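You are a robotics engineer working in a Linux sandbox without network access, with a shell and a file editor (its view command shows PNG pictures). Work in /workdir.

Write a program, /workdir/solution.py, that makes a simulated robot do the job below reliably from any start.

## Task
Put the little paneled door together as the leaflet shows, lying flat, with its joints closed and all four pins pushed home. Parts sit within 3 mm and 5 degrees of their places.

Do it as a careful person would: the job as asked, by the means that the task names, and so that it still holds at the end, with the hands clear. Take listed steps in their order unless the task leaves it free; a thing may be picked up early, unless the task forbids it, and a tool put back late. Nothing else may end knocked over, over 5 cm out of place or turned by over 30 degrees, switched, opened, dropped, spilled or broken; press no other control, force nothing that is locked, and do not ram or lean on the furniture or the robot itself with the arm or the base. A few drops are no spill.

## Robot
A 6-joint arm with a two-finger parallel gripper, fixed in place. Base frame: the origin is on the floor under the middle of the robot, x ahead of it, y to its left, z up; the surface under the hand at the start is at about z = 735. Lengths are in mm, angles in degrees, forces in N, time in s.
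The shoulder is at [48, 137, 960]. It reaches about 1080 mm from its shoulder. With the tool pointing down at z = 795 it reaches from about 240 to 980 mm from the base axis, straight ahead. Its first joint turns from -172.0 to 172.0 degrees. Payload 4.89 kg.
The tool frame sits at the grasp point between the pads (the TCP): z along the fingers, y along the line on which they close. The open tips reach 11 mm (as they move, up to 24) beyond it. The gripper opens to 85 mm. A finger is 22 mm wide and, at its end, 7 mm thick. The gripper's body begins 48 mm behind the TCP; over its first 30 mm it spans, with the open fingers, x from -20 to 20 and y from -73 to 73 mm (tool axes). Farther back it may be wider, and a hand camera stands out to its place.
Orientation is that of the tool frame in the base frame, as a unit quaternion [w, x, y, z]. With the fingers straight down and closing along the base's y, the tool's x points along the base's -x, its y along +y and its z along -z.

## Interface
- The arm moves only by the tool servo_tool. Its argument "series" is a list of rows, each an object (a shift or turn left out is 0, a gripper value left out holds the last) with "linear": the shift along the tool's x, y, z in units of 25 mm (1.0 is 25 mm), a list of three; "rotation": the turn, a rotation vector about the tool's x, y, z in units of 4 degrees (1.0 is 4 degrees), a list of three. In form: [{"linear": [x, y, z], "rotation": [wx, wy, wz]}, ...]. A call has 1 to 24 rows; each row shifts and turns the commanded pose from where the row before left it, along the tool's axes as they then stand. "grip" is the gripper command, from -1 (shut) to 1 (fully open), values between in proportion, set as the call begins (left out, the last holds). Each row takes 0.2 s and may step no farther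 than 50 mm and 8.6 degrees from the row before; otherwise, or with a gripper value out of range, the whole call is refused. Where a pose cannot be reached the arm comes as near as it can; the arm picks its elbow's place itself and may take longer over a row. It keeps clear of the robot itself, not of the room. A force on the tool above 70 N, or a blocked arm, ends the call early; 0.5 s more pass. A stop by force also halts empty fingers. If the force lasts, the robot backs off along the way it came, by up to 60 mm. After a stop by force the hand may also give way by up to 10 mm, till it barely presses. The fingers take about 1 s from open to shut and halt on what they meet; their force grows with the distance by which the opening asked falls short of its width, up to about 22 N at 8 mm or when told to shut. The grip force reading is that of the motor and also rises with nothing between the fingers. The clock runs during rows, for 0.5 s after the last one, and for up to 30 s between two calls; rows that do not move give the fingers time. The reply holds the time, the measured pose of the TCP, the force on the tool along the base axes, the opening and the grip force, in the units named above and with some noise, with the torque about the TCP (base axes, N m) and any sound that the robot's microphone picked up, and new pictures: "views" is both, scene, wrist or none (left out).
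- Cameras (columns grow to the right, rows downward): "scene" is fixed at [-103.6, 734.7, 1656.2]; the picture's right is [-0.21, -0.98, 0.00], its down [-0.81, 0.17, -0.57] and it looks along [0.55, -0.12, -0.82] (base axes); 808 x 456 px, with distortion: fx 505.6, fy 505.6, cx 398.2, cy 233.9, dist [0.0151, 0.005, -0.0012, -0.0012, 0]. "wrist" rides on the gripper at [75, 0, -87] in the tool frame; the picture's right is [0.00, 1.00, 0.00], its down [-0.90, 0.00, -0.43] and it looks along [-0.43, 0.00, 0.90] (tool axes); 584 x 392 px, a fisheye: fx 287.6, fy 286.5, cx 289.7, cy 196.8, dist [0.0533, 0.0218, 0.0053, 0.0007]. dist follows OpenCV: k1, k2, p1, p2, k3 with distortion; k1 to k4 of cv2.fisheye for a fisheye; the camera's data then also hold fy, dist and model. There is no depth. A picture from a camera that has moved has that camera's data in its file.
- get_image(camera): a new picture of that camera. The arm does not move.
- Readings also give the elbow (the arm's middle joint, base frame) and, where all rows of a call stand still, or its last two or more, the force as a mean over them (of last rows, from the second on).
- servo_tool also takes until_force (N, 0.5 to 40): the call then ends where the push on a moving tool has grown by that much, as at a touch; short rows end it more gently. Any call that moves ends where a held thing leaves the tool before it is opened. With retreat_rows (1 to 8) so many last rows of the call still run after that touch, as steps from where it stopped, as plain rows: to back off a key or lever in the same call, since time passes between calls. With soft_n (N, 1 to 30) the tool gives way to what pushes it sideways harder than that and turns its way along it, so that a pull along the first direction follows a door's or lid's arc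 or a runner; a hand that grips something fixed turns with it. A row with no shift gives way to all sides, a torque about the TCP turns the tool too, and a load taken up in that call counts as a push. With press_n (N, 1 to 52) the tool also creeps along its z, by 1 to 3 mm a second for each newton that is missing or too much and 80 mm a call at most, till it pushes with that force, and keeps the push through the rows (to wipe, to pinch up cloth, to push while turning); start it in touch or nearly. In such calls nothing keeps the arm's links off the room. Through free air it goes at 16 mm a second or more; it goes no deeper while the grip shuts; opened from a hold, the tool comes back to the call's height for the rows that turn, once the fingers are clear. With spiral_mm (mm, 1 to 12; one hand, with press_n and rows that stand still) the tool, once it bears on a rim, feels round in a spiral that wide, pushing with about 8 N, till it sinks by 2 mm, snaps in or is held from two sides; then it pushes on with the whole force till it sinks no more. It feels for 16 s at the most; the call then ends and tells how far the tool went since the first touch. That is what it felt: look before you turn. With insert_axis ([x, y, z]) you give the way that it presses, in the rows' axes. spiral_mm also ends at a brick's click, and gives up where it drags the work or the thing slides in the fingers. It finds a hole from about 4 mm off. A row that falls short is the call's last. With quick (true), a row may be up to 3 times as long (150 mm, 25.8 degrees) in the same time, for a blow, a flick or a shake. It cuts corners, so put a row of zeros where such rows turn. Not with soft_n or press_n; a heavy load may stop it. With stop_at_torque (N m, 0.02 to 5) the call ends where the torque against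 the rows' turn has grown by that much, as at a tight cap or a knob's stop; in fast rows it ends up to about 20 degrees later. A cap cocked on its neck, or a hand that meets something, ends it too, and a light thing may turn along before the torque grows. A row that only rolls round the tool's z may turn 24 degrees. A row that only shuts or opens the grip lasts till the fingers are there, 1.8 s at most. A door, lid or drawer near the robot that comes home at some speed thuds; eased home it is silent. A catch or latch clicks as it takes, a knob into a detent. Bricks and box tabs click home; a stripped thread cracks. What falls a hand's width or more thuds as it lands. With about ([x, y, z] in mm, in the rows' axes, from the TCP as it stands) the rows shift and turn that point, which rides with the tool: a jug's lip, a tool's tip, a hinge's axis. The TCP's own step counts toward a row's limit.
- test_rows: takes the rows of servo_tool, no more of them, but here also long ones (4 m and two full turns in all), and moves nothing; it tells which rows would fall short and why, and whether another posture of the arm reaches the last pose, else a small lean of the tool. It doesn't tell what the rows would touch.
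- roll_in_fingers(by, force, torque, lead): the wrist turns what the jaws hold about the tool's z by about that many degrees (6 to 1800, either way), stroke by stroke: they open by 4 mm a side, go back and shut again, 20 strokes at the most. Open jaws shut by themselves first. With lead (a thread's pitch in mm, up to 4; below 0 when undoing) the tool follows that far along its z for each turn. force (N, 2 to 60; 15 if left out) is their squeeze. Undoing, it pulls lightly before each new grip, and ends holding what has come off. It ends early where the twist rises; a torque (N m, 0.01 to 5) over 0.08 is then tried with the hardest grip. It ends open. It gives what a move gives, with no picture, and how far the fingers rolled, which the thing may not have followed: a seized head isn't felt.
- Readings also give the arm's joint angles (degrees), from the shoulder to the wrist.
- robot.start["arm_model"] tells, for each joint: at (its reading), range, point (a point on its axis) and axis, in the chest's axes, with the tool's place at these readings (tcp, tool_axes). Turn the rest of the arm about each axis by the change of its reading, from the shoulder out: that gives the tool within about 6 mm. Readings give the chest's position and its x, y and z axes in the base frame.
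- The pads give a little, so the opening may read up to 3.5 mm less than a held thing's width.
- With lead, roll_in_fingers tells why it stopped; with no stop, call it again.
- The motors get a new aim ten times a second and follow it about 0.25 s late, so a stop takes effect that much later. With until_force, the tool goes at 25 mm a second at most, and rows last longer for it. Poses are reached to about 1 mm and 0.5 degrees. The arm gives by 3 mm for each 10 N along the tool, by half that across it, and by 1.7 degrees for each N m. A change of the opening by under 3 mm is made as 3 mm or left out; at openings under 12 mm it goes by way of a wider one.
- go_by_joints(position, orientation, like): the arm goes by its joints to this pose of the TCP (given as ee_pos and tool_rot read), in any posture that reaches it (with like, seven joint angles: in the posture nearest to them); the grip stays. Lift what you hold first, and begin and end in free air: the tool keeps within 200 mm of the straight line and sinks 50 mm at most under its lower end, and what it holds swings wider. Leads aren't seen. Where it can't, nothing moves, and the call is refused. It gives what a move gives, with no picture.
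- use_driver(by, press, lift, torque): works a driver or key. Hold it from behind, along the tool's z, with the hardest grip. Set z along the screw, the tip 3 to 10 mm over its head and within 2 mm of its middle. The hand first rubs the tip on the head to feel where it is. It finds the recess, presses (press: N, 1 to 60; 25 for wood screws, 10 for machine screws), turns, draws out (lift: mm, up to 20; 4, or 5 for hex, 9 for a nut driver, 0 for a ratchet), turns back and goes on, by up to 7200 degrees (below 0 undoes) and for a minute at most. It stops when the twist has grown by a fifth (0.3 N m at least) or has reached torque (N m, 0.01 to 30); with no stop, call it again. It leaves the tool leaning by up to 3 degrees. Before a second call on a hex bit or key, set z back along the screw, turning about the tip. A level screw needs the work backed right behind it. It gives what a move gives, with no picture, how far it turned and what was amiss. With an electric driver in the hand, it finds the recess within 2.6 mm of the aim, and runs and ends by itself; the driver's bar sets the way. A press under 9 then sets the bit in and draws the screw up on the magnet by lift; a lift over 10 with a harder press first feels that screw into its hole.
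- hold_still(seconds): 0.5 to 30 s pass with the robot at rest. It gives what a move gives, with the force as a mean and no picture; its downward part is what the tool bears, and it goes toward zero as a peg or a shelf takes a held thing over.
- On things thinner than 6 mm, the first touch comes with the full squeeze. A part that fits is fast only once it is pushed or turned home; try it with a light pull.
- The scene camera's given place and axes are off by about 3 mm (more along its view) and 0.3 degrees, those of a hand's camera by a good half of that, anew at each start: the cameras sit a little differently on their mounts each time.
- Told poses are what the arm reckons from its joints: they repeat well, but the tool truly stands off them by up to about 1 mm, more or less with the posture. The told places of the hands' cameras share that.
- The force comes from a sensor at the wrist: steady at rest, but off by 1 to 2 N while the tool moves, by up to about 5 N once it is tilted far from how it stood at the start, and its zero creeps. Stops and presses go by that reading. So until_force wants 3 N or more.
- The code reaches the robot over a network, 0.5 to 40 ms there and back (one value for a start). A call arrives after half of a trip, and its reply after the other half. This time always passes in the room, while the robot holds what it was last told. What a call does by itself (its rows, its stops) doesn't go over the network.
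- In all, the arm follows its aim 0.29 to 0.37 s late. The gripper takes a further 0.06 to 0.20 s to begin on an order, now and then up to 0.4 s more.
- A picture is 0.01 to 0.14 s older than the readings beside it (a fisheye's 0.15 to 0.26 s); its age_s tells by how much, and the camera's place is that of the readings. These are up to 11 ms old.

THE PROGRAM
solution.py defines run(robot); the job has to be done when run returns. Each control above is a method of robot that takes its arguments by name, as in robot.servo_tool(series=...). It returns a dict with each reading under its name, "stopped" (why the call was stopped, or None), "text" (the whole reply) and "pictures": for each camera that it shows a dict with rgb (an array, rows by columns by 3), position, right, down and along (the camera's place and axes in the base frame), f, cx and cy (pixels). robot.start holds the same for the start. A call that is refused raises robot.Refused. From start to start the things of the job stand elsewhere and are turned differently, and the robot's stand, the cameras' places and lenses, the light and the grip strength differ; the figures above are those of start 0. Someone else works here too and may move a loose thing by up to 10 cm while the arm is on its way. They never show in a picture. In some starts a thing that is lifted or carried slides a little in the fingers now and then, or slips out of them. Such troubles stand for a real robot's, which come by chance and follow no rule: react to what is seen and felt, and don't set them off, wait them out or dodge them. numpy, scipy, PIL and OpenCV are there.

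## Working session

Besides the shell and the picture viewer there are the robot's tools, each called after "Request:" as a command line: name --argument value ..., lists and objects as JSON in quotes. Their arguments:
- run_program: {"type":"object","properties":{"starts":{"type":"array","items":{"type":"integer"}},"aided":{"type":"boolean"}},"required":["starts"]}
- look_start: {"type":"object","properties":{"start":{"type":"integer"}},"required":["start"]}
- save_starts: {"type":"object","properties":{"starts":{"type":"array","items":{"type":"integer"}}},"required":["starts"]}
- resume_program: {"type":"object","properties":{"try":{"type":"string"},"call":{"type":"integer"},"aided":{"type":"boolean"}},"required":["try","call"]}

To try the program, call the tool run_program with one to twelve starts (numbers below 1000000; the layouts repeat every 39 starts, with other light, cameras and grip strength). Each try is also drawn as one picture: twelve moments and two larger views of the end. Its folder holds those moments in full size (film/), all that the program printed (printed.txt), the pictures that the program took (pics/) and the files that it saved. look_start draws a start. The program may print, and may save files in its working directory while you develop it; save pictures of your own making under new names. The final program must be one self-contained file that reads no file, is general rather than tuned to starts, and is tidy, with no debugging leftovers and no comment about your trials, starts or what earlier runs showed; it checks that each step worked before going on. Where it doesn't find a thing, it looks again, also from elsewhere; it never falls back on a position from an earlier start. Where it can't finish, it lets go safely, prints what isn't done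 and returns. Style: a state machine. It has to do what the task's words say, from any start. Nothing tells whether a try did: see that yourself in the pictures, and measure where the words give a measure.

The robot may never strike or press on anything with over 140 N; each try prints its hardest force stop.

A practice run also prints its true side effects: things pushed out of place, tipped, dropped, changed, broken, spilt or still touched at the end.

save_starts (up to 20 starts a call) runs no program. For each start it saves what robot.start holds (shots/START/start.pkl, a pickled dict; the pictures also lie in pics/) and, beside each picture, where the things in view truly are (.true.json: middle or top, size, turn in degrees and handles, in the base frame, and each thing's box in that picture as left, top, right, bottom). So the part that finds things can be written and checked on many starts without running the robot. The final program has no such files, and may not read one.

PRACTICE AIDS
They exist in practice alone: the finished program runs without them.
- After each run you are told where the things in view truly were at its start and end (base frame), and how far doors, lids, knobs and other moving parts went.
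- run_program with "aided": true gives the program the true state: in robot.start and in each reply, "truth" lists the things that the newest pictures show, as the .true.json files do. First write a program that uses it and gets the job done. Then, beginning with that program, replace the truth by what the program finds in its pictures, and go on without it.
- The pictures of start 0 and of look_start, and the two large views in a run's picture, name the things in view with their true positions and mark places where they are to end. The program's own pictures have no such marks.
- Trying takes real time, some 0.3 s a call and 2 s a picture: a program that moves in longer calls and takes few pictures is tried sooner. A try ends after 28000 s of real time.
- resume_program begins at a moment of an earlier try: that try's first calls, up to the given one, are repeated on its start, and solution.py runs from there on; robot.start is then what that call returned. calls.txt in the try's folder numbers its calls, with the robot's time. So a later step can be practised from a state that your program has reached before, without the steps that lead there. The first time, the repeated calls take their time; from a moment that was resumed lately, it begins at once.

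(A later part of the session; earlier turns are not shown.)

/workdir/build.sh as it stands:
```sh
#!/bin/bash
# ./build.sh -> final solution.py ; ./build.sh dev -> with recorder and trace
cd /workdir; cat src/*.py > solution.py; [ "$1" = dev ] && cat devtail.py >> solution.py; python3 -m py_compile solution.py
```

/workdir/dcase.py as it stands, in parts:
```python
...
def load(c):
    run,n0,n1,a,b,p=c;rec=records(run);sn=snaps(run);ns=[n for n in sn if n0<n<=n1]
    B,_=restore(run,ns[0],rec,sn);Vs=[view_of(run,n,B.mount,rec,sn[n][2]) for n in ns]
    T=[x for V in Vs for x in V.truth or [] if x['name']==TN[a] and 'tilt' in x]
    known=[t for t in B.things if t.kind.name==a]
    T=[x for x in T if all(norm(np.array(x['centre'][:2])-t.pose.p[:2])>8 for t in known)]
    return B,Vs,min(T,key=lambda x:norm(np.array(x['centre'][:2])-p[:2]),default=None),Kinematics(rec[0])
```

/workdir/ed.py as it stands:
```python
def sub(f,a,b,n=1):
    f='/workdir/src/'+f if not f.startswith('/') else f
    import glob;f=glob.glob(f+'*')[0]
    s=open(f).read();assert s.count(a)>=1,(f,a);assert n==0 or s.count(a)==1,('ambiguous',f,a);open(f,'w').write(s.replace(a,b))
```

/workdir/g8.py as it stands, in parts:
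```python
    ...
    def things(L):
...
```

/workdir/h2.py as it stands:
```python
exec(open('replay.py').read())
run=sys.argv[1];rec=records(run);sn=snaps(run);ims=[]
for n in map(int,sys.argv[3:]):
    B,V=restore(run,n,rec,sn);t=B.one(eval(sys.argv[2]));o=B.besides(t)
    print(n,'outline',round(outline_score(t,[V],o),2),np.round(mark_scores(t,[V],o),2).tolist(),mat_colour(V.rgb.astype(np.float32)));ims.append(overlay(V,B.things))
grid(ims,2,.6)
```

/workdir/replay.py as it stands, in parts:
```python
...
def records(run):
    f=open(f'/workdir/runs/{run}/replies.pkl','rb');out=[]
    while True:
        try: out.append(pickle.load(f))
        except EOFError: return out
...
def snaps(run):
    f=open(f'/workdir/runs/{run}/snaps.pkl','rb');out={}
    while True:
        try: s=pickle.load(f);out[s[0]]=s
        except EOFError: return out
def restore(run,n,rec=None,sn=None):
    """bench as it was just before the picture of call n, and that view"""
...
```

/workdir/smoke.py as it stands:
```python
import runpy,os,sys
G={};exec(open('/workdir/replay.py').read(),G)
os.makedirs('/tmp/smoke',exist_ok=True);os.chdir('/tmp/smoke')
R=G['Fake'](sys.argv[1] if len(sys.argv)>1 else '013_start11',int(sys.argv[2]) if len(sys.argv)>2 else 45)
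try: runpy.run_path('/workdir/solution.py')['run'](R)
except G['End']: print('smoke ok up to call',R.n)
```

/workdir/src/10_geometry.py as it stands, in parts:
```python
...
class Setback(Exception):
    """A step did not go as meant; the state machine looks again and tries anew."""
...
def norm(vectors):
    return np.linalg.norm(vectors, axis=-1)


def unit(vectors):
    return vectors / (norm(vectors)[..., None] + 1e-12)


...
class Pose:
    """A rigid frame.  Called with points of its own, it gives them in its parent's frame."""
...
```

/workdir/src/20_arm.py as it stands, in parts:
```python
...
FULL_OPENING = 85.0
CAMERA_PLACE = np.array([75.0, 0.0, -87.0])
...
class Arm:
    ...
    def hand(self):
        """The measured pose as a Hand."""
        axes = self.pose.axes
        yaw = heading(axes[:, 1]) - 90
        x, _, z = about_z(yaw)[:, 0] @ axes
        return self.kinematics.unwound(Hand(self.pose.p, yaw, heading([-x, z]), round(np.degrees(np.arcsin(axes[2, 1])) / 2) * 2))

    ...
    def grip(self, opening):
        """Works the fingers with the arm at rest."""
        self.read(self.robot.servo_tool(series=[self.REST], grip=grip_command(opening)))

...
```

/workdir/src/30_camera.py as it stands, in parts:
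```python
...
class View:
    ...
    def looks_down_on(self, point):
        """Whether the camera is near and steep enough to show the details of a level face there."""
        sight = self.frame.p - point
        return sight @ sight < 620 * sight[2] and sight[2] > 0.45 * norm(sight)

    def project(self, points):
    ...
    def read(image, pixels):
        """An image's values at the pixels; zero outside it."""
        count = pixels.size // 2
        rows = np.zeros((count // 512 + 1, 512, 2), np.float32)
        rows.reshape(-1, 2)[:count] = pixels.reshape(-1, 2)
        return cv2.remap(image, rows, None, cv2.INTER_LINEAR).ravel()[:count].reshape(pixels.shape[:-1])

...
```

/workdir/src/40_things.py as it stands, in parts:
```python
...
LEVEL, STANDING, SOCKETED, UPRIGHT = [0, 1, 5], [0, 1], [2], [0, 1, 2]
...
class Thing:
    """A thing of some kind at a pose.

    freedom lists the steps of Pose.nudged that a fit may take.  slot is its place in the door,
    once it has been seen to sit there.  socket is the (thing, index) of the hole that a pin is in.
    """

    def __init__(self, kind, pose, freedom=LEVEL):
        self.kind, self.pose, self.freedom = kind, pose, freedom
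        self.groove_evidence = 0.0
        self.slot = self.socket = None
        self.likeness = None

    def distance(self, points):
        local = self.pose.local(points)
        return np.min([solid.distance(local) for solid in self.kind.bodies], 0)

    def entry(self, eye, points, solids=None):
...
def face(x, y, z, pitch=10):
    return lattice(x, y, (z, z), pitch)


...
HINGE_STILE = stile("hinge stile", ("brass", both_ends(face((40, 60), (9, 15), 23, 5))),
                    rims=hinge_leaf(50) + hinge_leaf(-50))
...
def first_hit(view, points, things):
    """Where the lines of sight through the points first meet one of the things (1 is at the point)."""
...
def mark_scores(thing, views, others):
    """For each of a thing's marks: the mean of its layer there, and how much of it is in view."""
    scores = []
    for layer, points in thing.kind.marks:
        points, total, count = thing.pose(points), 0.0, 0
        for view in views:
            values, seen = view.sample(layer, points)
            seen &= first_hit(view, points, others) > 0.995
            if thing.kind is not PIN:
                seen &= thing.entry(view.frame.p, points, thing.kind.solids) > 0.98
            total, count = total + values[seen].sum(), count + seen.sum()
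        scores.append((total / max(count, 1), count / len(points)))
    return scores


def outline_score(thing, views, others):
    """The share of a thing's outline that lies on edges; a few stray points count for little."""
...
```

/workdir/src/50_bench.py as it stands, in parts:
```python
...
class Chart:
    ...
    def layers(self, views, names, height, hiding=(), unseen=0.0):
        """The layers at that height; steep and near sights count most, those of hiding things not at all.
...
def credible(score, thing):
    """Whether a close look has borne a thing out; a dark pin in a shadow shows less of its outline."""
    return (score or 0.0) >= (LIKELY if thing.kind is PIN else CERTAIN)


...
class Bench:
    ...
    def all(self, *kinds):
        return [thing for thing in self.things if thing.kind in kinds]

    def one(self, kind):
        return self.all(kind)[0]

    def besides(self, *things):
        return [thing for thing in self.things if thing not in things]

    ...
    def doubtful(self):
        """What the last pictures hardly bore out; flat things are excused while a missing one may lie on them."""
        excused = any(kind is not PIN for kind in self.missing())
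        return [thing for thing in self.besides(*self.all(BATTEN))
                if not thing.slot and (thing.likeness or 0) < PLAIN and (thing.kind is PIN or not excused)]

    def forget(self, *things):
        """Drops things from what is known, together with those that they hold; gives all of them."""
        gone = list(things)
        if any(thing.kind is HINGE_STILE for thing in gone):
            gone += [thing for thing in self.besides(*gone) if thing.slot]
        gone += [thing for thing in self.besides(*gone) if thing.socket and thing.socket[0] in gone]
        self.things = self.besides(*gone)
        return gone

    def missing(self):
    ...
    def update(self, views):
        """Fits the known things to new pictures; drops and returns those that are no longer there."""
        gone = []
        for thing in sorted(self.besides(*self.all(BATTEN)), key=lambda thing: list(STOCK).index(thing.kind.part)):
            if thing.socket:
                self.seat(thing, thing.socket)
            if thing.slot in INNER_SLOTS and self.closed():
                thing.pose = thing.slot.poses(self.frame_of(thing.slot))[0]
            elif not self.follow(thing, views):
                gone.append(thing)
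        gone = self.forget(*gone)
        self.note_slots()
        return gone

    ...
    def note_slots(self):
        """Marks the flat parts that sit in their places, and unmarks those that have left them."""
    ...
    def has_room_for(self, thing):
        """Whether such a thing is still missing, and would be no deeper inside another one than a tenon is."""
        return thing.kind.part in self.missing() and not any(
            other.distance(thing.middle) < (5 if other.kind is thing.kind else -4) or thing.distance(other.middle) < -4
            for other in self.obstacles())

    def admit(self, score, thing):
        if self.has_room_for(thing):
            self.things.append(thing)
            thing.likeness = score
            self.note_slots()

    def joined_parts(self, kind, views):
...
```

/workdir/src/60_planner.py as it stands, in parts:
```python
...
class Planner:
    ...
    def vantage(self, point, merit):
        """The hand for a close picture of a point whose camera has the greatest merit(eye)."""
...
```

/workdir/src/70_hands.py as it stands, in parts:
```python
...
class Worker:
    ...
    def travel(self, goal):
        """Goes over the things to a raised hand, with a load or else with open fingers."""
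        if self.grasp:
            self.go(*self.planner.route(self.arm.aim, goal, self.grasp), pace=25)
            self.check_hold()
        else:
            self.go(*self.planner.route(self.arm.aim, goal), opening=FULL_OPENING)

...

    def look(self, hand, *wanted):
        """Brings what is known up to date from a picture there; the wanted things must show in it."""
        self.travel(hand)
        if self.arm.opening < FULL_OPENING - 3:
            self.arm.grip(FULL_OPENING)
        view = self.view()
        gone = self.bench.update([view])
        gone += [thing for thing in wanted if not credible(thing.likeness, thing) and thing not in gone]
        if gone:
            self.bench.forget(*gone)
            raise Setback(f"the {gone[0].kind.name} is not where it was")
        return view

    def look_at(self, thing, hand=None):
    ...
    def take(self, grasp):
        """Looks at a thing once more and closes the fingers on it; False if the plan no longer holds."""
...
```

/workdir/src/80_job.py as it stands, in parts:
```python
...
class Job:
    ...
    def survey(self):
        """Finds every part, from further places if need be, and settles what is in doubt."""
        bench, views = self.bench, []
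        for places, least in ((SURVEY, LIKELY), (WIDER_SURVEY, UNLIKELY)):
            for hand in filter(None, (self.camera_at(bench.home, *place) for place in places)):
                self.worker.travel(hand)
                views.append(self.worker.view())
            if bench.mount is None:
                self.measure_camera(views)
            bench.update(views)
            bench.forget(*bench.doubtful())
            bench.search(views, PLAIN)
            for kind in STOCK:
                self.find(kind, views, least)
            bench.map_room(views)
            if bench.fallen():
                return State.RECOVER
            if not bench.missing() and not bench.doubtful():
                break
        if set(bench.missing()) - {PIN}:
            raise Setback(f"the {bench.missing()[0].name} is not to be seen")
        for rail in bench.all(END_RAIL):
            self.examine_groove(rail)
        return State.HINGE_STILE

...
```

Request:
run_program --starts '[61]' --aided true

```text
start 61: the program ran to its end; ended at 595 s after 270 calls; force stops 0; side effects: none; picture: runs/040_start61/film.png
truly, at the start (base frame, mm): knob stile middle [348.0, 554.0, 756.0], turned -18.0 degrees; drilled end rail middle [234.0, 752.0, 746.0], turned -179.0 degrees; drilled end rail middle [603.0, 446.0, 746.0], turned -96.0 degrees; double-grooved rail middle [391.0, 349.0, 746.0], turned 155.0 degrees; raised panel middle [238.0, 468.0, 746.0], turned 38.0 degrees; raised panel middle [478.0, 251.0, 746.0], turned 91.0 degrees; walnut pin middle [344.0, 697.0, 751.0], turned 31.0 degrees; walnut pin middle [291.0, 392.0, 751.0], turned 156.0 degrees; walnut pin middle [456.0, 712.0, 749.0], turned 138.0 degrees; walnut pin middle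 [414.0, 757.0, 751.0], turned 12.0 degrees; turned spacer middle [615.0, 86.0, 755.0], turned -51.0 degrees; turned spacer middle [582.0, 152.0, 755.0], turned -51.0 degrees; large drill bushing middle [666.0, 195.0, 757.0], turned -51.0 degrees; small drill bushing middle [693.0, 162.0, 757.0], turned -51.0 degrees; bushing holder middle [697.0, 192.0, 748.0], turned -51.0 degrees; small drill bushing middle [714.0, 206.0, 757.0], turned -51.0 degrees
truly, at the end (base frame, mm): knob stile middle [559.0, 358.0, 756.0], turned 8.0 degrees; drilled end rail middle [366.0, 641.0, 746.0], turned -51.0 degrees; drilled end rail middle [478.0, 500.0, 746.0], turned 129.0 degrees; double-grooved rail middle [422.0, 570.0, 746.0], turned 128.0 degrees; raised panel middle [238.0, 468.0, 746.0], turned 38.0 degrees; raised panel middle [478.0, 251.0, 746.0], turned 91.0 degrees; walnut pin middle [159.0, 608.0, 761.0], turned 39.0 degrees; walnut pin middle [291.0, 392.0, 751.0], turned 156.0 degrees; walnut pin middle [456.0, 712.0, 749.0], turned 138.0 degrees; walnut pin middle [414.0, 757.0, 751.0], turned 12.0 degrees; leaflet middle [598.0, 763.0, 868.0], turned -49.0 degrees; hinge stile middle [473.0, 611.0, 746.0], turned -51.0 degrees; pin holder middle [162.0, 639.0, 750.0], turned -51.0 degrees
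truly, parts that move: brown mailer right inner wall turns from 90 (shut) to 0 (open) degrees: -0 at the start, -0 to -0 on the way, -0 at the end; brown mailer right outer wall turns from 90 (shut) to 0 (open) degrees: -0 at the start, -0 to -0 on the way, -0 at the end; brown mailer right back ear turns from 90 (shut) to 0 (open) degrees: 0 at the start, 0 to 0 on the way, 0 at the end; brown mailer right wall top turns from 90 (shut) to 0 (open) degrees: -0 at the start, -0 to -0 on the way, -0 at the end
While pinning the hinge side: the hinge stile is not where it was.
While pinning the hinge side: the hinge stile is not where it was.
While pinning the hinge side: the hinge stile is not where it was.
While pinning the hinge side: the hinge stile is not where it was.
While pinning the hinge side: the hinge stile is not where it was.
While pinning the hinge side: the hinge stile is not where it was.
While pinning the hinge side: the hinge stile is not where it was.
While pinning the hinge side: the hinge stile is not where it was.
While pinning the hinge side: the hinge stile is not where it was.
While pinning the hinge side: the hinge stile is not where it was.
Not done: hinge stile, middle rail, end rail, end rail, panel, panel, knob stile, pin, pin, pin, pin
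```

```bash
cd /workdir; export OMP_NUM_THREADS=1 OPENBLAS_NUM_THREADS=1; sed -n 1,200p runs/040_start61/trace.txt | cut -c1-200 | grep -v "^ *[0-9]* *[0-9]*s       " | head -90
```

```text
 17   35s EXAMINE pin(-88.2,60.2,z1.0,t39) L- err[1.1,11.1,z5.0]
 24   79s   examined pin(-87.7,60.8,z0.6,t40) L0.90 err[1.5,11.7,z4.6]
 26   83s   look end rail(211.9,-0.5,-135.1d) L1.00 err[1.4,0.9,-0.6d]
 28   88s   look end rail(-258.7,-100.2,142.3d) L1.00 err[-0.1,-0.3,-0.2d]
 28   88s SURVEY mount [ 1.84  1.03  0.68 -0.11 -0.03  0.09] pads -0.05
 28   88s CARRY knob stile(-32.3,-133.1,33.9d) L- err[0.5,0.7,0.4d] turn79 lean0 op42 cost0 -> (250,-90)
 30   93s   look knob stile(-32.4,-133.0,33.9d) L1.00 err[0.3,0.8,0.3d]
 32   97s     move ok miss [-0.1  0.  -0.5] F [-0. -0.  0.] op42.4
 33   98s     grip 21.2 42N
 36  107s     move STOP stopped in row 8: the force on the tool  miss [0.2 0.1 1.7] F [-0. -0.  0.] op20.8
 40  112s   look knob stile(253.0,-89.3,59.8d) L1.00 err[1.0,1.2,0.3d]
 40  112s CARRY middle rail(154.5,-227.1,116.2d) L1.00 err[0.0,0.6,-0.3d] turn116 lean0 op60 cost1 -> (0,-105)
 42  115s   look middle rail(154.3,-226.7,116.2d) L1.00 err[-0.2,1.0,-0.3d]
 44  119s     move ok miss [-0.4 -0.1  0.2] F [-0. -0.  0.] op60.4
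 45  121s     grip 40.0 41N
 48  129s     move STOP stopped in row 8: the force on the tool  miss [-0.3  1.1  2.2] F [-0.  0.  1.] op40.0
 52  133s   look middle rail(-0.1,-104.3,90.1d) L1.00 err[0.3,1.6,-0.4d]
 52  133s SLIDE middle rail(-0.1,-104.3,90.1d) L1.00 err[0.3,1.6,-0.4d] turn90 lean0 op60 cost0 -> (-0,-65)
 54  136s   look middle rail(0.2,-104.5,90.1d) L1.00 err[0.6,1.4,-0.4d]
 56  139s     move ok miss [0.4 0.  0.2] F [0. 0. 0.] op60.0
 57  141s     grip 40.0 41N
 58  142s     move ok miss [0.4 0.  0.3] F [ 1. -1.  2.] op40.0
 59  145s     move STOP stopped in row 8: the force on the tool  miss [ 0.3 -2.8  0.3] F [ 0. -2.  0.] op40.0
 63  150s   look middle rail(0.9,-64.1,89.9d) L1.00 err[0.9,1.2,0.3d] SET
 63  150s CARRY end rail(211.4,-0.4,-134.8d) L0.99 err[0.9,1.0,-0.3d] turn-135 lean0 op60 cost3 -> (91,-104)
 65  156s   look end rail(211.4,-0.5,-134.8d) L1.00 err[1.0,0.8,-0.4d]
 67  159s     move ok miss [ 0.2  0.2 -0. ] F [-0. -0.  0.] op60.0
 68  161s     grip 40.0 41N
 72  174s     move STOP stopped in row 8: the force on the tool  miss [-0.2 -0.   2.2] F [ 0. -0. -0.] op40.0
 76  178s   look end rail(90.9,-101.7,90.1d) L1.00 err[0.5,1.0,-0.4d]
 76  178s SLIDE end rail(90.9,-101.7,90.1d) L1.00 err[0.5,1.0,-0.4d] turn90 lean0 op60 cost0 -> (91,-64)
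 78  180s   look end rail(90.8,-101.4,90.2d) L1.00 err[0.5,1.3,-0.4d]
 80  184s     move ok miss [-0.  -0.2  0.3] F [-0. -0.  0.] op60.0
 81  186s     grip 40.0 41N
 82  187s     move ok miss [ 0.2 -0.   0.3] F [-0. -0.  0.] op40.0
 83  190s     move STOP stopped in row 7: the force on the tool  miss [-0.3 -3.6  0.1] F [ 0. -1.  1.] op40.0
 87  194s   look end rail(90.6,-64.5,90.0d) L1.00 err[0.2,1.2,-0.5d] SET
 87  194s CARRY end rail(-258.2,-100.0,142.5d) L- err[0.4,-0.2,-0.0d] turn-38 lean0 op60 cost3 -> (-89,-105)
 89  200s   look end rail(-258.4,-99.2,142.1d) L1.00 err[0.3,0.7,-0.4d]
 91  204s     move ok miss [-0.  -0.4 -0.2] F [-0. -0.  1.] op60.0
 92  206s     grip 40.0 41N
 95  216s     move STOP stopped in row 8: the force on the tool  miss [-0.3  0.1  1.6] F [ 0. -0.  1.] op40.0
 99  221s   look end rail(-88.9,-102.9,-89.8d) L1.00 err[0.6,1.1,-0.4d]
 99  221s PLUG pin(-146.7,-46.4,z0.0,t0) L1.00 err[0.5,1.5,z0.0] turn112 lean0 op34 cost0 -> (-193,-248)
101  230s   look pin(-146.6,-46.5,z0.0,t0) L1.00 err[0.6,1.5,z0.0]
103  234s     move ok miss [ 0.5 -0.1  0. ] F [ 0. -0.  0.] op34.4
104  235s     grip 14.0 42N
107  241s   load L1.0>1.0 step [0.5 0.2 0.1] [-0.  -1.7  0. ] true [(-1.0, 2, array([-0.5,  0.2]))]
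109  247s     move ok miss [ 0.1 -0.1  1.9] F [ 0. -0.  3.] op14.0
113  251s   look pin(-192.7,-247.7,z9.5,t0) L1.00 err[-0.1,0.5,z-0.5]
113  251s SLIDE end rail(-88.5,-103.1,-89.9d) L1.00 err[1.0,0.9,-0.5d] turn90 lean0 op60 cost0 -> (-89,-64)
115  255s   look end rail(-89.0,-103.0,-89.8d) L1.00 err[0.6,1.0,-0.4d]
117  258s     move ok miss [0.2 0.6 0.6] F [-0. -0.  0.] op60.4
118  260s     grip 40.0 42N
119  261s     move ok miss [ 0.5 -0.   0.7] F [ 0. -0.  0.] op40.0
120  263s     move STOP stopped in row 7: the force on the tool  miss [ 0.  -3.5  0.9] F [ 0. -2.  0.] op40.0
124  268s   look end rail(-89.0,-64.5,-89.9d) L1.00 err[0.7,1.1,-0.4d] SET
124  268s PLUG pin(-87.4,60.9,z1.3,t40) L1.00 err[1.9,11.8,z5.3] turn82 lean40 op34 cost15 -> (91,-4)
126  273s   GONE hinge stile(0.8,0.6,0.0d) L0.00 err[0.4,1.1,-0.5d] SET end rail(91.2,-64.6,90.0d) L1.00 err[0.8,1.0,-0.6d] SET end rail(-88.5,-64.6,-90.0d) L1.00 err[1.1,0.9,-0.5d] SET middle rail(1.
126  273s SETBACK the hinge stile is not where it was @ ['plug', 'take', 'look_at', 'look']
140  299s SURVEY mount [ 1.84  1.03  0.68 -0.11 -0.03  0.09] pads -0.05
140  299s PLUG pin(-87.3,60.1,z1.1,t39) L0.97 err[2.0,11.1,z5.1] turn83 lean40 op34 cost14 -> (91,-4)
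142  307s   GONE hinge stile(0.8,0.7,0.1d) L0.00 err[0.4,1.2,-0.5d] SET end rail(-88.5,-64.6,-89.9d) L1.00 err[1.2,1.0,-0.5d] SET end rail(91.1,-64.5,90.1d) L1.00 err[0.7,1.1,-0.4d] SET middle rail(1.
142  307s SETBACK the hinge stile is not where it was @ ['plug', 'take', 'look_at', 'look']
156  335s SURVEY mount [ 1.84  1.03  0.68 -0.11 -0.03  0.09] pads -0.05
156  335s PLUG pin(-87.3,60.3,z1.0,t39) L1.00 err[1.9,11.2,z5.0] turn83 lean40 op34 cost15 -> (91,-4)
158  343s   GONE hinge stile(0.8,0.7,-0.0d) L0.00 err[0.4,1.2,-0.5d] SET end rail(-88.7,-64.5,-89.9d) L1.00 err[1.0,1.0,-0.5d] SET end rail(90.9,-64.5,90.1d) L1.00 err[0.5,1.1,-0.5d] SET middle rail(0
158  343s SETBACK the hinge stile is not where it was @ ['plug', 'take', 'look_at', 'look']
172  371s SURVEY mount [ 1.84  1.03  0.68 -0.11 -0.03  0.09] pads -0.05
172  371s PLUG pin(-87.4,60.4,z0.9,t40) L0.97 err[1.9,11.4,z4.9] turn84 lean40 op34 cost15 -> (91,-4)
174  381s   GONE hinge stile(0.8,0.6,-0.0d) L0.00 err[0.4,1.1,-0.6d] SET end rail(-89.0,-64.9,-90.1d) L0.98 err[0.7,0.7,-0.6d] SET end rail(90.6,-64.8,90.0d) L1.00 err[0.2,0.9,-0.5d] SET middle rail(0
174  381s SETBACK the hinge stile is not where it was @ ['plug', 'take', 'look_at', 'look']
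188  407s SURVEY mount [ 1.84  1.03  0.68 -0.11 -0.03  0.09] pads -0.05
188  407s PLUG pin(-87.6,60.0,z1.2,t39) L0.97 err[1.6,10.9,z5.2] turn85 lean40 op34 cost14 -> (91,-5)
190  415s   GONE hinge stile(0.8,0.5,-0.0d) L0.00 err[0.4,1.0,-0.6d] SET end rail(-88.7,-64.7,-89.9d) L1.00 err[1.0,0.8,-0.4d] SET end rail(91.0,-64.6,90.0d) L1.00 err[0.6,1.0,-0.5d] SET middle rail(1
190  415s SETBACK the hinge stile is not where it was @ ['plug', 'take', 'look_at', 'look']
204  442s SURVEY mount [ 1.84  1.03  0.68 -0.11 -0.03  0.09] pads -0.05
204  442s PLUG pin(-87.4,60.0,z1.4,t39) L0.97 err[1.8,11.0,z5.4] turn84 lean40 op34 cost14 -> (91,-4)
206  452s   GONE hinge stile(0.9,0.5,0.1d) L0.00 err[0.5,1.0,-0.5d] SET end rail(90.6,-64.5,90.0d) L1.00 err[0.2,1.1,-0.5d] SET end rail(-89.2,-64.6,-90.0d) L1.00 err[0.5,1.0,-0.5d] SET middle rail(0.
206  452s SETBACK the hinge stile is not where it was @ ['plug', 'take', 'look_at', 'look']
220  480s SURVEY mount [ 1.84  1.03  0.68 -0.11 -0.03  0.09] pads -0.05
220  480s PLUG pin(-87.6,60.6,z0.7,t40) L1.00 err[1.7,11.6,z4.7] turn83 lean40 op34 cost15 -> (91,-4)
222  488s   GONE hinge stile(0.7,0.6,-0.0d) L0.00 err[0.3,1.1,-0.5d] SET end rail(-88.6,-64.7,-89.9d) L1.00 err[1.0,0.9,-0.5d] SET end rail(91.1,-64.5,90.1d) L1.00 err[0.7,1.1,-0.5d] SET middle rail(1
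222  488s SETBACK the hinge stile is not where it was @ ['plug', 'take', 'look_at', 'look']
236  516s SURVEY mount [ 1.84  1.03  0.68 -0.11 -0.03  0.09] pads -0.05
236  516s PLUG pin(-87.6,60.5,z1.1,t39) L0.97 err[1.6,11.5,z5.1] turn84 lean40 op34 cost14 -> (91,-4)
238  524s   GONE hinge stile(0.8,0.7,-0.0d) L0.00 err[0.4,1.1,-0.5d] SET end rail(-88.6,-64.6,-90.0d) L1.00 err[1.1,1.0,-0.5d] SET end rail(91.0,-64.6,90.1d) L1.00 err[0.6,1.1,-0.4d] SET middle rail(1
238  524s SETBACK the hinge stile is not where it was @ ['plug', 'take', 'look_at', 'look']
252  551s SURVEY mount [ 1.84  1.03  0.68 -0.11 -0.03  0.09] pads -0.05
```

```bash
cd /workdir; export OMP_NUM_THREADS=1 OPENBLAS_NUM_THREADS=1; python3 h2.py 040_start61 HINGE_STILE 126 142
```

```text
126 outline 0.72 [[1.0, 0.5], [0.0, 0.5], [1.0, 0.5]] [151.36 164.64 126.12]
142 outline 0.72 [[1.0, 0.5], [0.0, 0.5], [1.0, 0.5]] [157.6  171.52 131.48]
```

View /workdir/v/a.png

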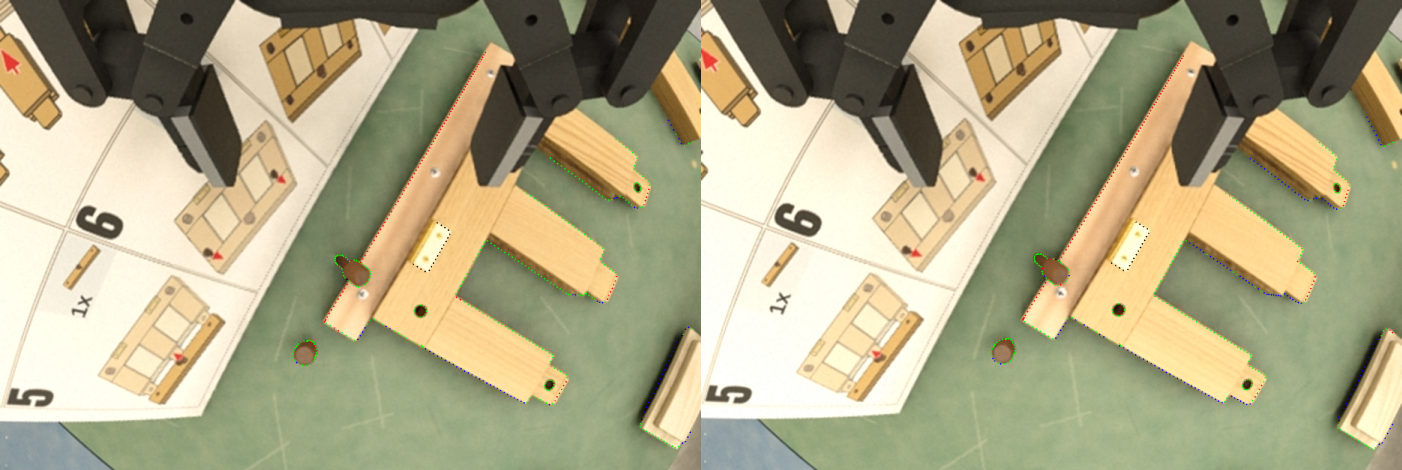

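```bash
cd /workdir; export OMP_NUM_THREADS=1 OPENBLAS_NUM_THREADS=1; cat > i1.py <<'E'
exec(open('replay.py').read())
import os
rows=[]
for run in sorted(os.listdir('runs')):
    if not os.path.exists(f'runs/{run}/snaps.pkl') or int(run[:3])<int(sys.argv[1]): continue
    try: rec=records(run);sn=snaps(run)
    except Exception as e: continue
    lo=[]
    for n in list(sn)[::int(sys.argv[2])]:
        if sn[n][1] is None: continue
        try: B,V=restore(run,n,rec,sn)
        except Exception as e: continue
        if not B.all(HINGE_STILE): continue
        t=B.one(HINGE_STILE);o=B.besides(t)
        if not V.looks_down_on(t.middle): continue
        m=mark_scores(t,[V],o)
        if m[0][1]<0.5 or m[1][1]<=0.3 or m[0][0]<0.8: continue
        for side in (1,-1):
            P=t.pose(face((40,60),(9,15),23,5)*[side,1,1]);px=V.project(P);s=(V.read(V.clear,px)>.99)&(first_hit(V,P,o)>.995)
            if s.sum()<4: continue
            raw=[np.median(V.read(V.rgb[...,c].astype(np.float32),px)[s]) for c in range(3)]
            Q=t.pose(face((40,60),(-12,-4),22,5)*[side,1,1]);wood=[np.median(V.read(V.rgb[...,c].astype(np.float32),V.project(Q))) for c in range(3)]
            b=V.read(V.layers['brass'],px)[s].mean()
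            rows.append((run,n,side,b,*raw,*wood,m[1][0],outline_score(t,[V],o)))
pickle.dump(rows,open('v/brass.pkl','wb'))
print(len(rows),'low',sum(r[3]<.6 for r in rows))
for r in sorted(rows,key=lambda r:r[3])[:400]:
    if r[3]<.7: print(r[0],r[1],r[2],np.round(r[3],2),np.round(r[4:7]),np.round(r[7:10]),np.round(r[10:],2))
E
timeout 550 python3 i1.py 30 2 | awk 'NR==1 || c[$1]++<3' | head -70
```

```text
869 low 0
```

```bash
cd /workdir; export OMP_NUM_THREADS=1 OPENBLAS_NUM_THREADS=1; timeout 550 python3 i1.py 40 1 | head; python3 - <<'E'
import pickle,numpy as np
r=pickle.load(open('/workdir/v/brass.pkl','rb'))
a=np.array([x[3:] for x in r]);print(np.round(np.percentile(a,[0,5,50,95,100],axis=0),2))
E
(timeout 500 python3 i1.py 20 1 | awk 'NR==1 || c[$1]++<3' | head -50)
```

```text
32 low 11
040_start61 126 -1 0.0 [254. 243. 185.] [249. 205. 136.] [0.   0.72]
040_start61 142 -1 0.0 [254. 249. 191.] [254. 215. 143.] [0.   0.72]
040_start61 158 -1 0.0 [255. 252. 201.] [255. 225. 150.] [0.   0.72]
040_start61 174 -1 0.0 [251. 233. 176.] [238. 197. 130.] [0.   0.72]
040_start61 190 -1 0.0 [255. 252. 199.] [255. 223. 148.] [0.   0.72]
040_start61 206 -1 0.0 [255. 254. 202.] [255. 223. 149.] [0.   0.72]
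040_start61 222 -1 0.0 [254. 251. 194.] [255. 220. 147.] [0.   0.72]
040_start61 238 -1 0.0 [254. 247. 191.] [255. 212. 141.] [0.   0.72]
040_start61 254 -1 0.0 [255. 245. 183.] [250. 206. 137.] [0.   0.72]
[[  0.   176.23 131.28  31.06 227.12 178.21 110.14   0.     0.72]
 [  0.   188.63 141.44  35.32 235.   188.9  114.82   0.     0.72]
 [  1.   216.28 159.89  40.73 254.26 213.15 136.64   1.     1.  ]
 [  1.   254.76 252.23 199.7  255.   230.06 152.05   1.     1.  ]
 [  1.   254.95 254.   202.25 255.   235.62 158.71   1.     1.  ]]
5076 low 17
040_start61 126 -1 0.0 [254. 243. 185.] [249. 205. 136.] [0.   0.72]
040_start61 142 -1 0.0 [254. 249. 191.] [254. 215. 143.] [0.   0.72]
040_start61 158 -1 0.0 [255. 252. 201.] [255. 225. 150.] [0.   0.72]
022_start2 116 1 0.06 [112.  80.  19.] [174. 138.  86.] [0.77 1.  ]
022_start2 130 1 0.11 [105.  73.  19.] [172. 138.  88.] [0.78 1.  ]
022_start2 102 1 0.12 [112.  81.  19.] [161. 127.  75.] [0.78 1.  ]
035_start101 20 1 0.47 [255. 248. 126.] [255. 221. 159.] [0.71 0.93]
027_start41 95 -1 0.52 [248. 219. 111.] [226. 189. 129.] [0.74 0.91]
020_start20 242 1 0.62 [254. 217.  97.] [255. 204. 133.] [0.81 0.88]
027_start60 165 -1 0.63 [194. 138.  53.] [255. 195. 124.] [0.63 0.39]
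036_start137 200 1 0.64 [215. 188.  90.] [208. 179. 128.] [0.81 0.95]
035_start109 58 -1 0.68 [254. 240. 116.] [254. 220. 154.] [0.81 0.99]
028_start51 130 -1 0.68 [217. 179.  82.] [252. 222. 160.] [0.77 1.  ]
```

```bash
cd /workdir; export OMP_NUM_THREADS=1 OPENBLAS_NUM_THREADS=1; grep -n "\.look(\|\.update(\|\.marks" src/*.py; cat ed.py; cat > /tmp/e.py <<'E'
exec(open('ed.py').read())
sub('40','''    freedom lists the steps of Pose.nudged that a fit may take.  slot is its place in the door,
    once it has been seen to sit there.  socket is the (thing, index) of the hole that a pin is in.
    """

    def __init__(self, kind, pose, freedom=LEVEL):
        self.kind, self.pose, self.freedom = kind, pose, freedom
''','''    freedom lists the steps of Pose.nudged that a fit may take.  slot is its place in the door,
    once it has been seen to sit there.  socket is the (thing, index) of the hole that a pin is in.
    """

    def __init__(self, kind, pose, freedom=LEVEL):
        self.kind, self.pose, self.freedom, self.marks = kind, pose, freedom, kind.marks
''')
sub('40','for layer, points in thing.kind.marks:','for layer, points in thing.marks:')
sub('50','''    def admit(self, score, thing):
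        if self.has_room_for(thing):
            self.things.append(thing)
            thing.likeness = score
''','''    def admit(self, score, thing):
        """Takes a thing up; from now on it is not judged by brass, which glares from some sides."""
        if self.has_room_for(thing):
            self.things.append(thing)
            thing.likeness, thing.marks = score, [mark for mark in thing.marks if mark[0] != "brass"]
''')
sub('50','''        """Fits the known things to new pictures; drops and returns those that are no longer there."""''','''        """Fits the known things to new pictures; gives those that seem to be no longer there."""''')
sub('50','''                gone.append(thing)
        gone = self.forget(*gone)
        self.note_slots()
''','''                gone.append(thing)
        self.note_slots()
''')
sub('50','''        """Drops things from what is known, together with those that they hold; gives all of them."""''','''        """Drops things from what is known, together with those that they hold."""''')
sub('50','''        self.things = self.besides(*gone)
        return gone
''','''        self.things = self.besides(*gone)
''')
sub('80','''            bench.update(views)
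            bench.forget(*bench.doubtful())
''','''            bench.forget(*bench.update(views))
            bench.forget(*bench.doubtful())
''')
sub('70','''    def look(self, hand, *wanted):
        """Brings what is known up to date from a picture there; the wanted things must show in it."""
        self.travel(hand)
        if self.arm.opening < FULL_OPENING - 3:
            self.arm.grip(FULL_OPENING)
        view = self.view()
        gone = self.bench.update([view])
        gone += [thing for thing in wanted if not credible(thing.likeness, thing) and thing not in gone]
        if gone:
            self.bench.forget(*gone)
            raise Setback(f"the {gone[0].kind.name} is not where it was")
        return view
''','''    def glance(self, hand, *wanted):
        """Brings what is known up to date from a picture there; gives the things that it leaves in doubt."""
        self.travel(hand)
        if self.arm.opening < FULL_OPENING - 3:
            self.arm.grip(FULL_OPENING)
        gone = self.bench.update([self.view()])
        return gone + [thing for thing in wanted if not credible(thing.likeness, thing) and thing not in gone]

    def look(self, hand, *wanted):
        """Makes sure that the things are where they are thought to be, if need be from a second side."""
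        doubted = self.glance(hand, *wanted)
        if len(doubted) == 1:
            middle = doubted[0].middle
            first = unit(hand(CAMERA_PLACE) - middle)
            doubted = self.glance(self.planner.vantage(middle, lambda eye: 2 * min(norm(unit(eye) - first), 0.45)
                                                       + unit(eye)[2] - norm(eye) / 150), *doubted)
        if doubted:
            self.bench.forget(*doubted)
            raise Setback(f"the {doubted[0].kind.name} is not where it was")
''')
E
python3 /tmp/e.py; sed -n 1,184p src/20_arm.py
```

```text
src/40_things.py:73:        self.marks, self.rims = list(marks), list(rims)
src/40_things.py:78:            self.marks.append(("dark", np.vstack([ring(*hole, 1.5, 4) for hole in self.holes])))
src/40_things.py:219:    for layer, points in thing.kind.marks:
src/50_bench.py:63:        main = kind.marks[0][0]
src/50_bench.py:64:        badges = [mark for mark in kind.marks if mark[0] in BADGE_WEIGHTS]
src/50_bench.py:324:        layers = self.chart.layers(views, list({name for name, _ in kind.marks}), height, hiding, unseen)
src/60_planner.py:12:WIDTHS.update(dict.fromkeys(UPENDED.values(), THICKNESS))
src/70_hands.py:46:        gone = self.bench.update([view])
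src/70_hands.py:57:        self.look(hand, thing)
src/80_job.py:115:            bench.update(views)
src/80_job.py:165:            self.worker.look(self.planner.vantage(rail.middle + 21 * outward,
src/80_job.py:276:            self.worker.look(self.camera_at(self.bench.home, *place))
def sub(f,a,b,n=1):
    f='/workdir/src/'+f if not f.startswith('/') else f
    import glob;f=glob.glob(f+'*')[0]
    s=open(f).read();assert s.count(a)>=1,(f,a);assert n==0 or s.count(a)==1,('ambiguous',f,a);open(f,'w').write(s.replace(a,b))


# ----------------------------------------------------------------------------------------------
# The arm
# ----------------------------------------------------------------------------------------------

FULL_OPENING = 85.0
CAMERA_PLACE = np.array([75.0, 0.0, -87.0])


def tip_reach(opening):
    """How far the fingertips stand out beyond the TCP."""
    return np.interp(opening, [0, 14, 25, 40, 55, 70, 85], [24.0, 24.1, 23.9, 22.3, 19.8, 16.0, 10.5])


def grip_command(opening):
    return float(np.clip(2 * opening / FULL_OPENING - 1, -1, 1))


def line(start, goal, pace):
    """Evenly spaced hands from start to goal, at most pace (mm) and 7 degrees apart."""
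    first, last = (np.array([hand.turn, hand.lean, hand.cant]) for hand in (start, goal))
    swing = norm(last - first) * (1.3 if max(abs(start.cant), abs(goal.cant)) > 2 else 1.0)
    count = int(np.ceil(max(norm(goal.p - start.p) / pace, swing / 7.0, 1.0)))
    return [Hand(start.p + f * (goal.p - start.p), *(first + f * (last - first))) for f in np.arange(1, count + 1) / count]


class Kinematics:
    """Tells which poses the arm reaches with its elbow up."""

    STRETCH = 0.988
    ROLL_LIMIT = 166.0

    def __init__(self, start):
        model = start["arm_model"]
        points, axes = np.array(model["point"], float), np.array(model["axis"], float)
        side = axes[1]

        def link(a, b):
            return norm(np.cross(points[b] - points[a], side))

        self.base = points[0] + start["chest position"]
        self.length = link(1, 3) + link(3, 4)
        self.offset = (points[5] - points[0]) @ side
        self.wrist = abs((points[6] - points[5]) @ axes[5])
        self.tool = abs((np.array(model["tcp"]) - points[5]) @ axes[6])

    def bearing(self, p):
        """The heading of the arm's plane when it reaches for p."""
        d = np.asarray(p)[:2] - self.base[:2]
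        return heading(d) - np.degrees(np.arcsin(min(1.0, self.offset / norm(d))))

    def wrist_points(self, hand):
        """The wrist's two joints and the forearm's end, from the tool inwards."""
        along = hand.axes[:, 2]
        outer = hand.p - self.tool * along
        side = about_z(self.bearing(outer))[:, 1]
        inner = outer - self.wrist * unit(np.cross(along, side))
        return np.array([outer, inner, inner - self.offset * side])

    def solve(self, hand):
        """How far the arm is stretched (1 is straight) and the roll of its last joint."""
        outer, inner, forearm = self.wrist_points(hand)
        x, y, _ = (outer - inner) @ hand.axes
        return norm(forearm - self.base) / self.length, np.degrees(np.arctan2(y, -x))

    def reaches(self, hand):
        stretch, roll = self.solve(hand)
        return 0.2 < stretch < self.STRETCH and abs(roll) < self.ROLL_LIMIT

    def unwound(self, hand):
        """The same pose, with the yaw counted the way that the last joint can turn to it."""
        bearing = self.bearing(hand.p - self.tool * hand.axes[:, 2])
        middle = bearing - self.solve(hand)[1]
        return Hand(hand.p, middle + wrap(hand.turn - middle), hand.lean, hand.cant)


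class Arm:
    """Moves the tool.  Rows count from the commanded pose, which is tracked by a Kalman filter."""

    MAX_ROWS = 24
    REST = {"linear": [0.0, 0.0, 0.0]}
    SCATTER = np.diag([0.4, 0.4, 0.4, 0.15, 0.15, 0.15]) ** 2

    def __init__(self, robot):
        self.robot = robot
        self.kinematics = Kinematics(robot.start)
        self.pads = Pose([0, 0, 0])
        self.hindrance = None
        self.read(robot.start)
        self.command = self.pose
        self.doubt = 4 * self.SCATTER
        self.aim = self.hand

    def read(self, reply):
        w, x, y, z = reply["tool_rot"]
        self.reply = reply
        self.pose = Pose(reply["ee_pos"], Rotation.from_quat([x, y, z, w]).as_matrix()) * self.pads
        self.opening = reply["opening"]
        self.force = np.array(reply["wrist_force"], float)

    def centre_on_pads(self, offset):
        """From now on poses are those of the true middle between the pads, offset along the tool's y."""
        self.pads = Pose([0, offset, 0])
        self.command = self.command * self.pads
        self.aim = self.aim.shifted(offset * self.aim.axes[:, 1])
        self.read(self.reply)

    @property
    def hand(self):
        """The measured pose as a Hand."""
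        axes = self.pose.axes
        yaw = heading(axes[:, 1]) - 90
        x, _, z = about_z(yaw)[:, 0] @ axes
        return self.kinematics.unwound(Hand(self.pose.p, yaw, heading([-x, z]), round(np.degrees(np.arcsin(axes[2, 1])) / 2) * 2))

    def move(self, *goals, pace=35.0, guard=None, opening=None):
        """Goes through the goals in straight lines.  Returns False if it was stopped on the way."""
        path, last = [], self.aim
        for goal in goals:
            goal = self.kinematics.unwound(goal)
            path += line(last, goal, pace) + [goal] * (len(goals) > 1)
            last = goal
        options = {} if guard is None else {"until_force": guard}
        if opening is not None:
            options["grip"] = grip_command(opening)
        return all(self.send(path[i:i + self.MAX_ROWS], options)
                   for i in range(0, len(path), self.MAX_ROWS))

    def send(self, path, options):
        rows, last = [], self.command
        for pose in path:
            step = self.pads * last.inverse() * pose * self.pads.inverse()
            rows.append({"linear": (step.p / 25).tolist(),
                         "rotation": (rotation_vector(step.axes) / 4).tolist()})
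            last = pose
        start = self.command
        self.read(self.robot.servo_tool(series=rows, **options))
        fell_short = norm(path[-1].p - self.pose.p) > 12 or angle_between(path[-1], self.pose) > 3
        self.hindrance = self.reply["stopped"] or fell_short and "the arm fell short"
        self.aim = self.stopping_place(path) if self.hindrance else path[-1]
        self.track(start, self.hindrance)
        return not self.hindrance

    def stopping_place(self, path):
        """The commanded pose after a stop: on the path, as far along as the tool got."""
        nearest = min(path, key=lambda pose: norm(pose.p - self.pose.p) + angle_between(pose, self.pose))
        way = unit(path[-1].p - self.command.p)
        aim = nearest.shifted(way * ((self.pose.p - nearest.p) @ way))
        strayed = norm(aim.p - self.pose.p) > 2 or angle_between(aim, self.pose) > 1
        return self.hand if strayed else aim

    def track(self, start, stopped):
        carry = np.eye(6)
        carry[:3, 3:] = np.radians(np.cross(self.aim.p - start.p, np.eye(3)))
        self.doubt = carry @ self.doubt @ carry.T + self.SCATTER * (1.0 if stopped else 0.01)
        miss = np.r_[self.pose.p - self.aim.p, rotation_vector(self.pose.axes @ self.aim.axes.T)]
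        if norm(miss[:3]) > 3:
            self.doubt = self.doubt + 100 * self.SCATTER
        gain = self.doubt @ np.linalg.inv(self.doubt + self.SCATTER)
        drift = gain @ miss
        self.doubt = (np.eye(6) - gain) @ self.doubt
        self.command = Pose(self.aim.p + drift[:3], rotation(drift[3:]) @ self.aim.axes)

    def settle(self, goal):
        """Goes to a pose in free air and trims what the joints' stiction leaves."""
        self.move(goal)
        for _ in range(2):
            miss = goal.p - self.pose.p
            if norm(miss[:2]) < 0.45:
                break
            self.move(self.aim.shifted(0.7 * miss))

    def grip(self, opening):
        """Works the fingers with the arm at rest."""
        self.read(self.robot.servo_tool(series=[self.REST], grip=grip_command(opening)))

    def holds(self, width):
        return abs(self.opening - width) < 0.15 * width + 2 and self.reply["gripper_force"] > 8

    def picture(self):
        """A wrist picture taken at rest."""
        self.read(self.robot.servo_tool(series=[self.REST], views="wrist"))
        return self.reply["pictures"]["wrist"]
```

```bash
cd /workdir; export OMP_NUM_THREADS=1 OPENBLAS_NUM_THREADS=1; ./build.sh dev && python3 smoke.py 035_start113 30 | tail -3
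```

```text
smoke ok up to call 30
```

Request:
run_program --starts '[61,22,100]' --aided true

```text
start 61: the program ran to its end; ended at 577 s after 299 calls; force stops 0; side effects: none; picture: runs/041_start61/film.png
truly, at the start (base frame, mm): knob stile middle [348.0, 554.0, 756.0], turned -18.0 degrees; drilled end rail middle [234.0, 752.0, 746.0], turned -179.0 degrees; drilled end rail middle [603.0, 446.0, 746.0], turned -96.0 degrees; double-grooved rail middle [391.0, 349.0, 746.0], turned 155.0 degrees; raised panel middle [238.0, 468.0, 746.0], turned 38.0 degrees; raised panel middle [478.0, 251.0, 746.0], turned 91.0 degrees; walnut pin middle [344.0, 697.0, 751.0], turned 31.0 degrees; walnut pin middle [291.0, 392.0, 751.0], turned 156.0 degrees; walnut pin middle [456.0, 712.0, 749.0], turned 138.0 degrees; walnut pin middle [414.0, 757.0, 751.0], turned 12.0 degrees; turned spacer middle [615.0, 86.0, 755.0], turned -51.0 degrees; turned spacer middle [582.0, 152.0, 755.0], turned -51.0 degrees; large drill bushing middle [666.0, 195.0, 757.0], turned -51.0 degrees; small drill bushing middle [693.0, 162.0, 757.0], turned -51.0 degrees; bushing holder middle [697.0, 192.0, 748.0], turned -51.0 degrees; small drill bushing middle [714.0, 206.0, 757.0], turned -51.0 degrees
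truly, at the end (base frame, mm): knob stile middle [371.0, 530.0, 756.0], turned 129.0 degrees; drilled end rail middle [365.0, 642.0, 746.0], turned -52.0 degrees; drilled end rail middle [477.0, 501.0, 746.0], turned 129.0 degrees; double-grooved rail middle [421.0, 571.0, 746.0], turned 129.0 degrees; raised panel middle [394.0, 607.0, 746.0], turned -51.0 degrees; raised panel middle [450.0, 537.0, 746.0], turned 129.0 degrees; walnut pin middle [318.0, 604.0, 753.0], turned 5.0 degrees; walnut pin middle [431.0, 463.0, 753.0], turned 150.0 degrees; walnut pin middle [524.0, 538.0, 753.0], turned 143.0 degrees; walnut pin middle [412.0, 679.0, 753.0], turned -9.0 degrees; hinge stile middle [472.0, 612.0, 746.0], turned -51.0 degrees; pin holder middle [162.0, 639.0, 750.0], turned -51.0 degrees; leaflet middle [598.0, 763.0, 868.0], turned -49.0 degrees
truly, parts that move: brown mailer right inner wall turns from 90 (shut) to 0 (open) degrees: -0 at the start, -0 to -0 on the way, -0 at the end; brown mailer right wall top turns from 90 (shut) to 0 (open) degrees: -0 at the start, -0 to -0 on the way, -0 at the end; brown mailer right outer wall turns from 90 (shut) to 0 (open) degrees: -0 at the start, -0 to -0 on the way, -0 at the end; brown mailer right front ear turns from 90 (shut) to 0 (open) degrees: -0 at the start, -0 to -0 on the way, -0 at the end
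The door is put together.

start 22: the program ran to its end; ended at 691 s after 345 calls; force stops 0; side effects: none; picture: runs/041_start22/film.png
truly, at the start (base frame, mm): knob stile middle [348.0, 554.0, 756.0], turned -18.0 degrees; drilled end rail middle [234.0, 752.0, 746.0], turned -179.0 degrees; drilled end rail middle [603.0, 446.0, 746.0], turned -96.0 degrees; double-grooved rail middle [391.0, 349.0, 746.0], turned 155.0 degrees; raised panel middle [239.0, 468.0, 746.0], turned 38.0 degrees; raised panel middle [478.0, 251.0, 746.0], turned 91.0 degrees; walnut pin middle [345.0, 697.0, 751.0], turned 31.0 degrees; walnut pin middle [291.0, 392.0, 751.0], turned 156.0 degrees; walnut pin middle [456.0, 712.0, 749.0], turned 138.0 degrees; walnut pin middle [414.0, 757.0, 751.0], turned 12.0 degrees; pin holder middle [162.0, 639.0, 750.0], turned -51.0 degrees; hinge stile middle [472.0, 611.0, 746.0], turned -51.0 degrees
truly, at the end (base frame, mm): knob stile middle [371.0, 529.0, 756.0], turned 129.0 degrees; drilled end rail middle [366.0, 640.0, 746.0], turned -52.0 degrees; drilled end rail middle [478.0, 500.0, 746.0], turned 129.0 degrees; double-grooved rail middle [422.0, 570.0, 746.0], turned 129.0 degrees; raised panel middle [395.0, 606.0, 746.0], turned -51.0 degrees; raised panel middle [451.0, 536.0, 746.0], turned 129.0 degrees; walnut pin middle [319.0, 602.0, 753.0], turned 3.0 degrees; walnut pin middle [431.0, 462.0, 753.0], turned 150.0 degrees; walnut pin middle [525.0, 537.0, 753.0], turned 151.0 degrees; walnut pin middle [413.0, 678.0, 753.0], turned -10.0 degrees; hinge stile middle [473.0, 611.0, 746.0], turned -51.0 degrees; pin holder middle [162.0, 639.0, 750.0], turned -51.0 degrees; leaflet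 middle [598.0, 763.0, 868.0], turned -49.0 degrees
truly, parts that move: brown mailer right inner wall turns from 90 (shut) to 0 (open) degrees: -0 at the start, -0 to -0 on the way, -0 at the end; brown mailer right wall top turns from 90 (shut) to 0 (open) degrees: -0 at the start, -0 to -0 on the way, -0 at the end; brown mailer right outer wall turns from 90 (shut) to 0 (open) degrees: -0 at the start, -0 to -0 on the way, -0 at the end
While fitting the three rails: a move ended early (stopped in row 4: the held thing left the tool; the commanded pose is now the measured one).
While sliding in the two panels: a move ended early (stopped in row 10: the held thing left the tool; the commanded pose is now the measured one).
The door is put together.

start 100: the program ran to its end; ended at 633 s after 318 calls; force stops 0; side effects: none; picture: runs/041_start100/film.png
truly, at the start (base frame, mm): knob stile middle [348.0, 554.0, 756.0], turned -18.0 degrees; drilled end rail middle [234.0, 752.0, 746.0], turned -179.0 degrees; drilled end rail middle [603.0, 446.0, 746.0], turned -96.0 degrees; double-grooved rail middle [391.0, 349.0, 746.0], turned 155.0 degrees; raised panel middle [239.0, 468.0, 746.0], turned 38.0 degrees; raised panel middle [478.0, 251.0, 746.0], turned 91.0 degrees; walnut pin middle [345.0, 697.0, 751.0], turned 31.0 degrees; walnut pin middle [291.0, 392.0, 751.0], turned 156.0 degrees; walnut pin middle [456.0, 712.0, 749.0], turned 138.0 degrees; walnut pin middle [414.0, 757.0, 751.0], turned 12.0 degrees; pin holder middle [162.0, 639.0, 750.0], turned -51.0 degrees
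truly, at the end (base frame, mm): knob stile middle [370.0, 530.0, 756.0], turned 129.0 degrees; drilled end rail middle [366.0, 641.0, 746.0], turned -51.0 degrees; drilled end rail middle [478.0, 500.0, 746.0], turned 128.0 degrees; double-grooved rail middle [422.0, 571.0, 746.0], turned 128.0 degrees; raised panel middle [395.0, 606.0, 746.0], turned -51.0 degrees; raised panel middle [451.0, 536.0, 746.0], turned 128.0 degrees; walnut pin middle [318.0, 604.0, 753.0], turned 5.0 degrees; walnut pin middle [431.0, 463.0, 753.0], turned 149.0 degrees; walnut pin middle [524.0, 538.0, 753.0], turned 149.0 degrees; walnut pin middle [412.0, 678.0, 753.0], turned -9.0 degrees; hinge stile middle [473.0, 611.0, 746.0], turned -51.0 degrees; pin holder middle [162.0, 639.0, 750.0], turned -51.0 degrees; leaflet middle [598.0, 763.0, 868.0], turned -49.0 degrees
truly, parts that move: brown mailer right inner wall turns from 90 (shut) to 0 (open) degrees: -0 at the start, -0 to -0 on the way, -0 at the end; brown mailer right wall top turns from 90 (shut) to 0 (open) degrees: -0 at the start, -0 to -0 on the way, -0 at the end; brown mailer right outer wall turns from 90 (shut) to 0 (open) degrees: -0 at the start, -0 to -0 on the way, -0 at the end
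While fitting the three rails: the fingers do not get hold of the middle rail.
The door is put together.
```

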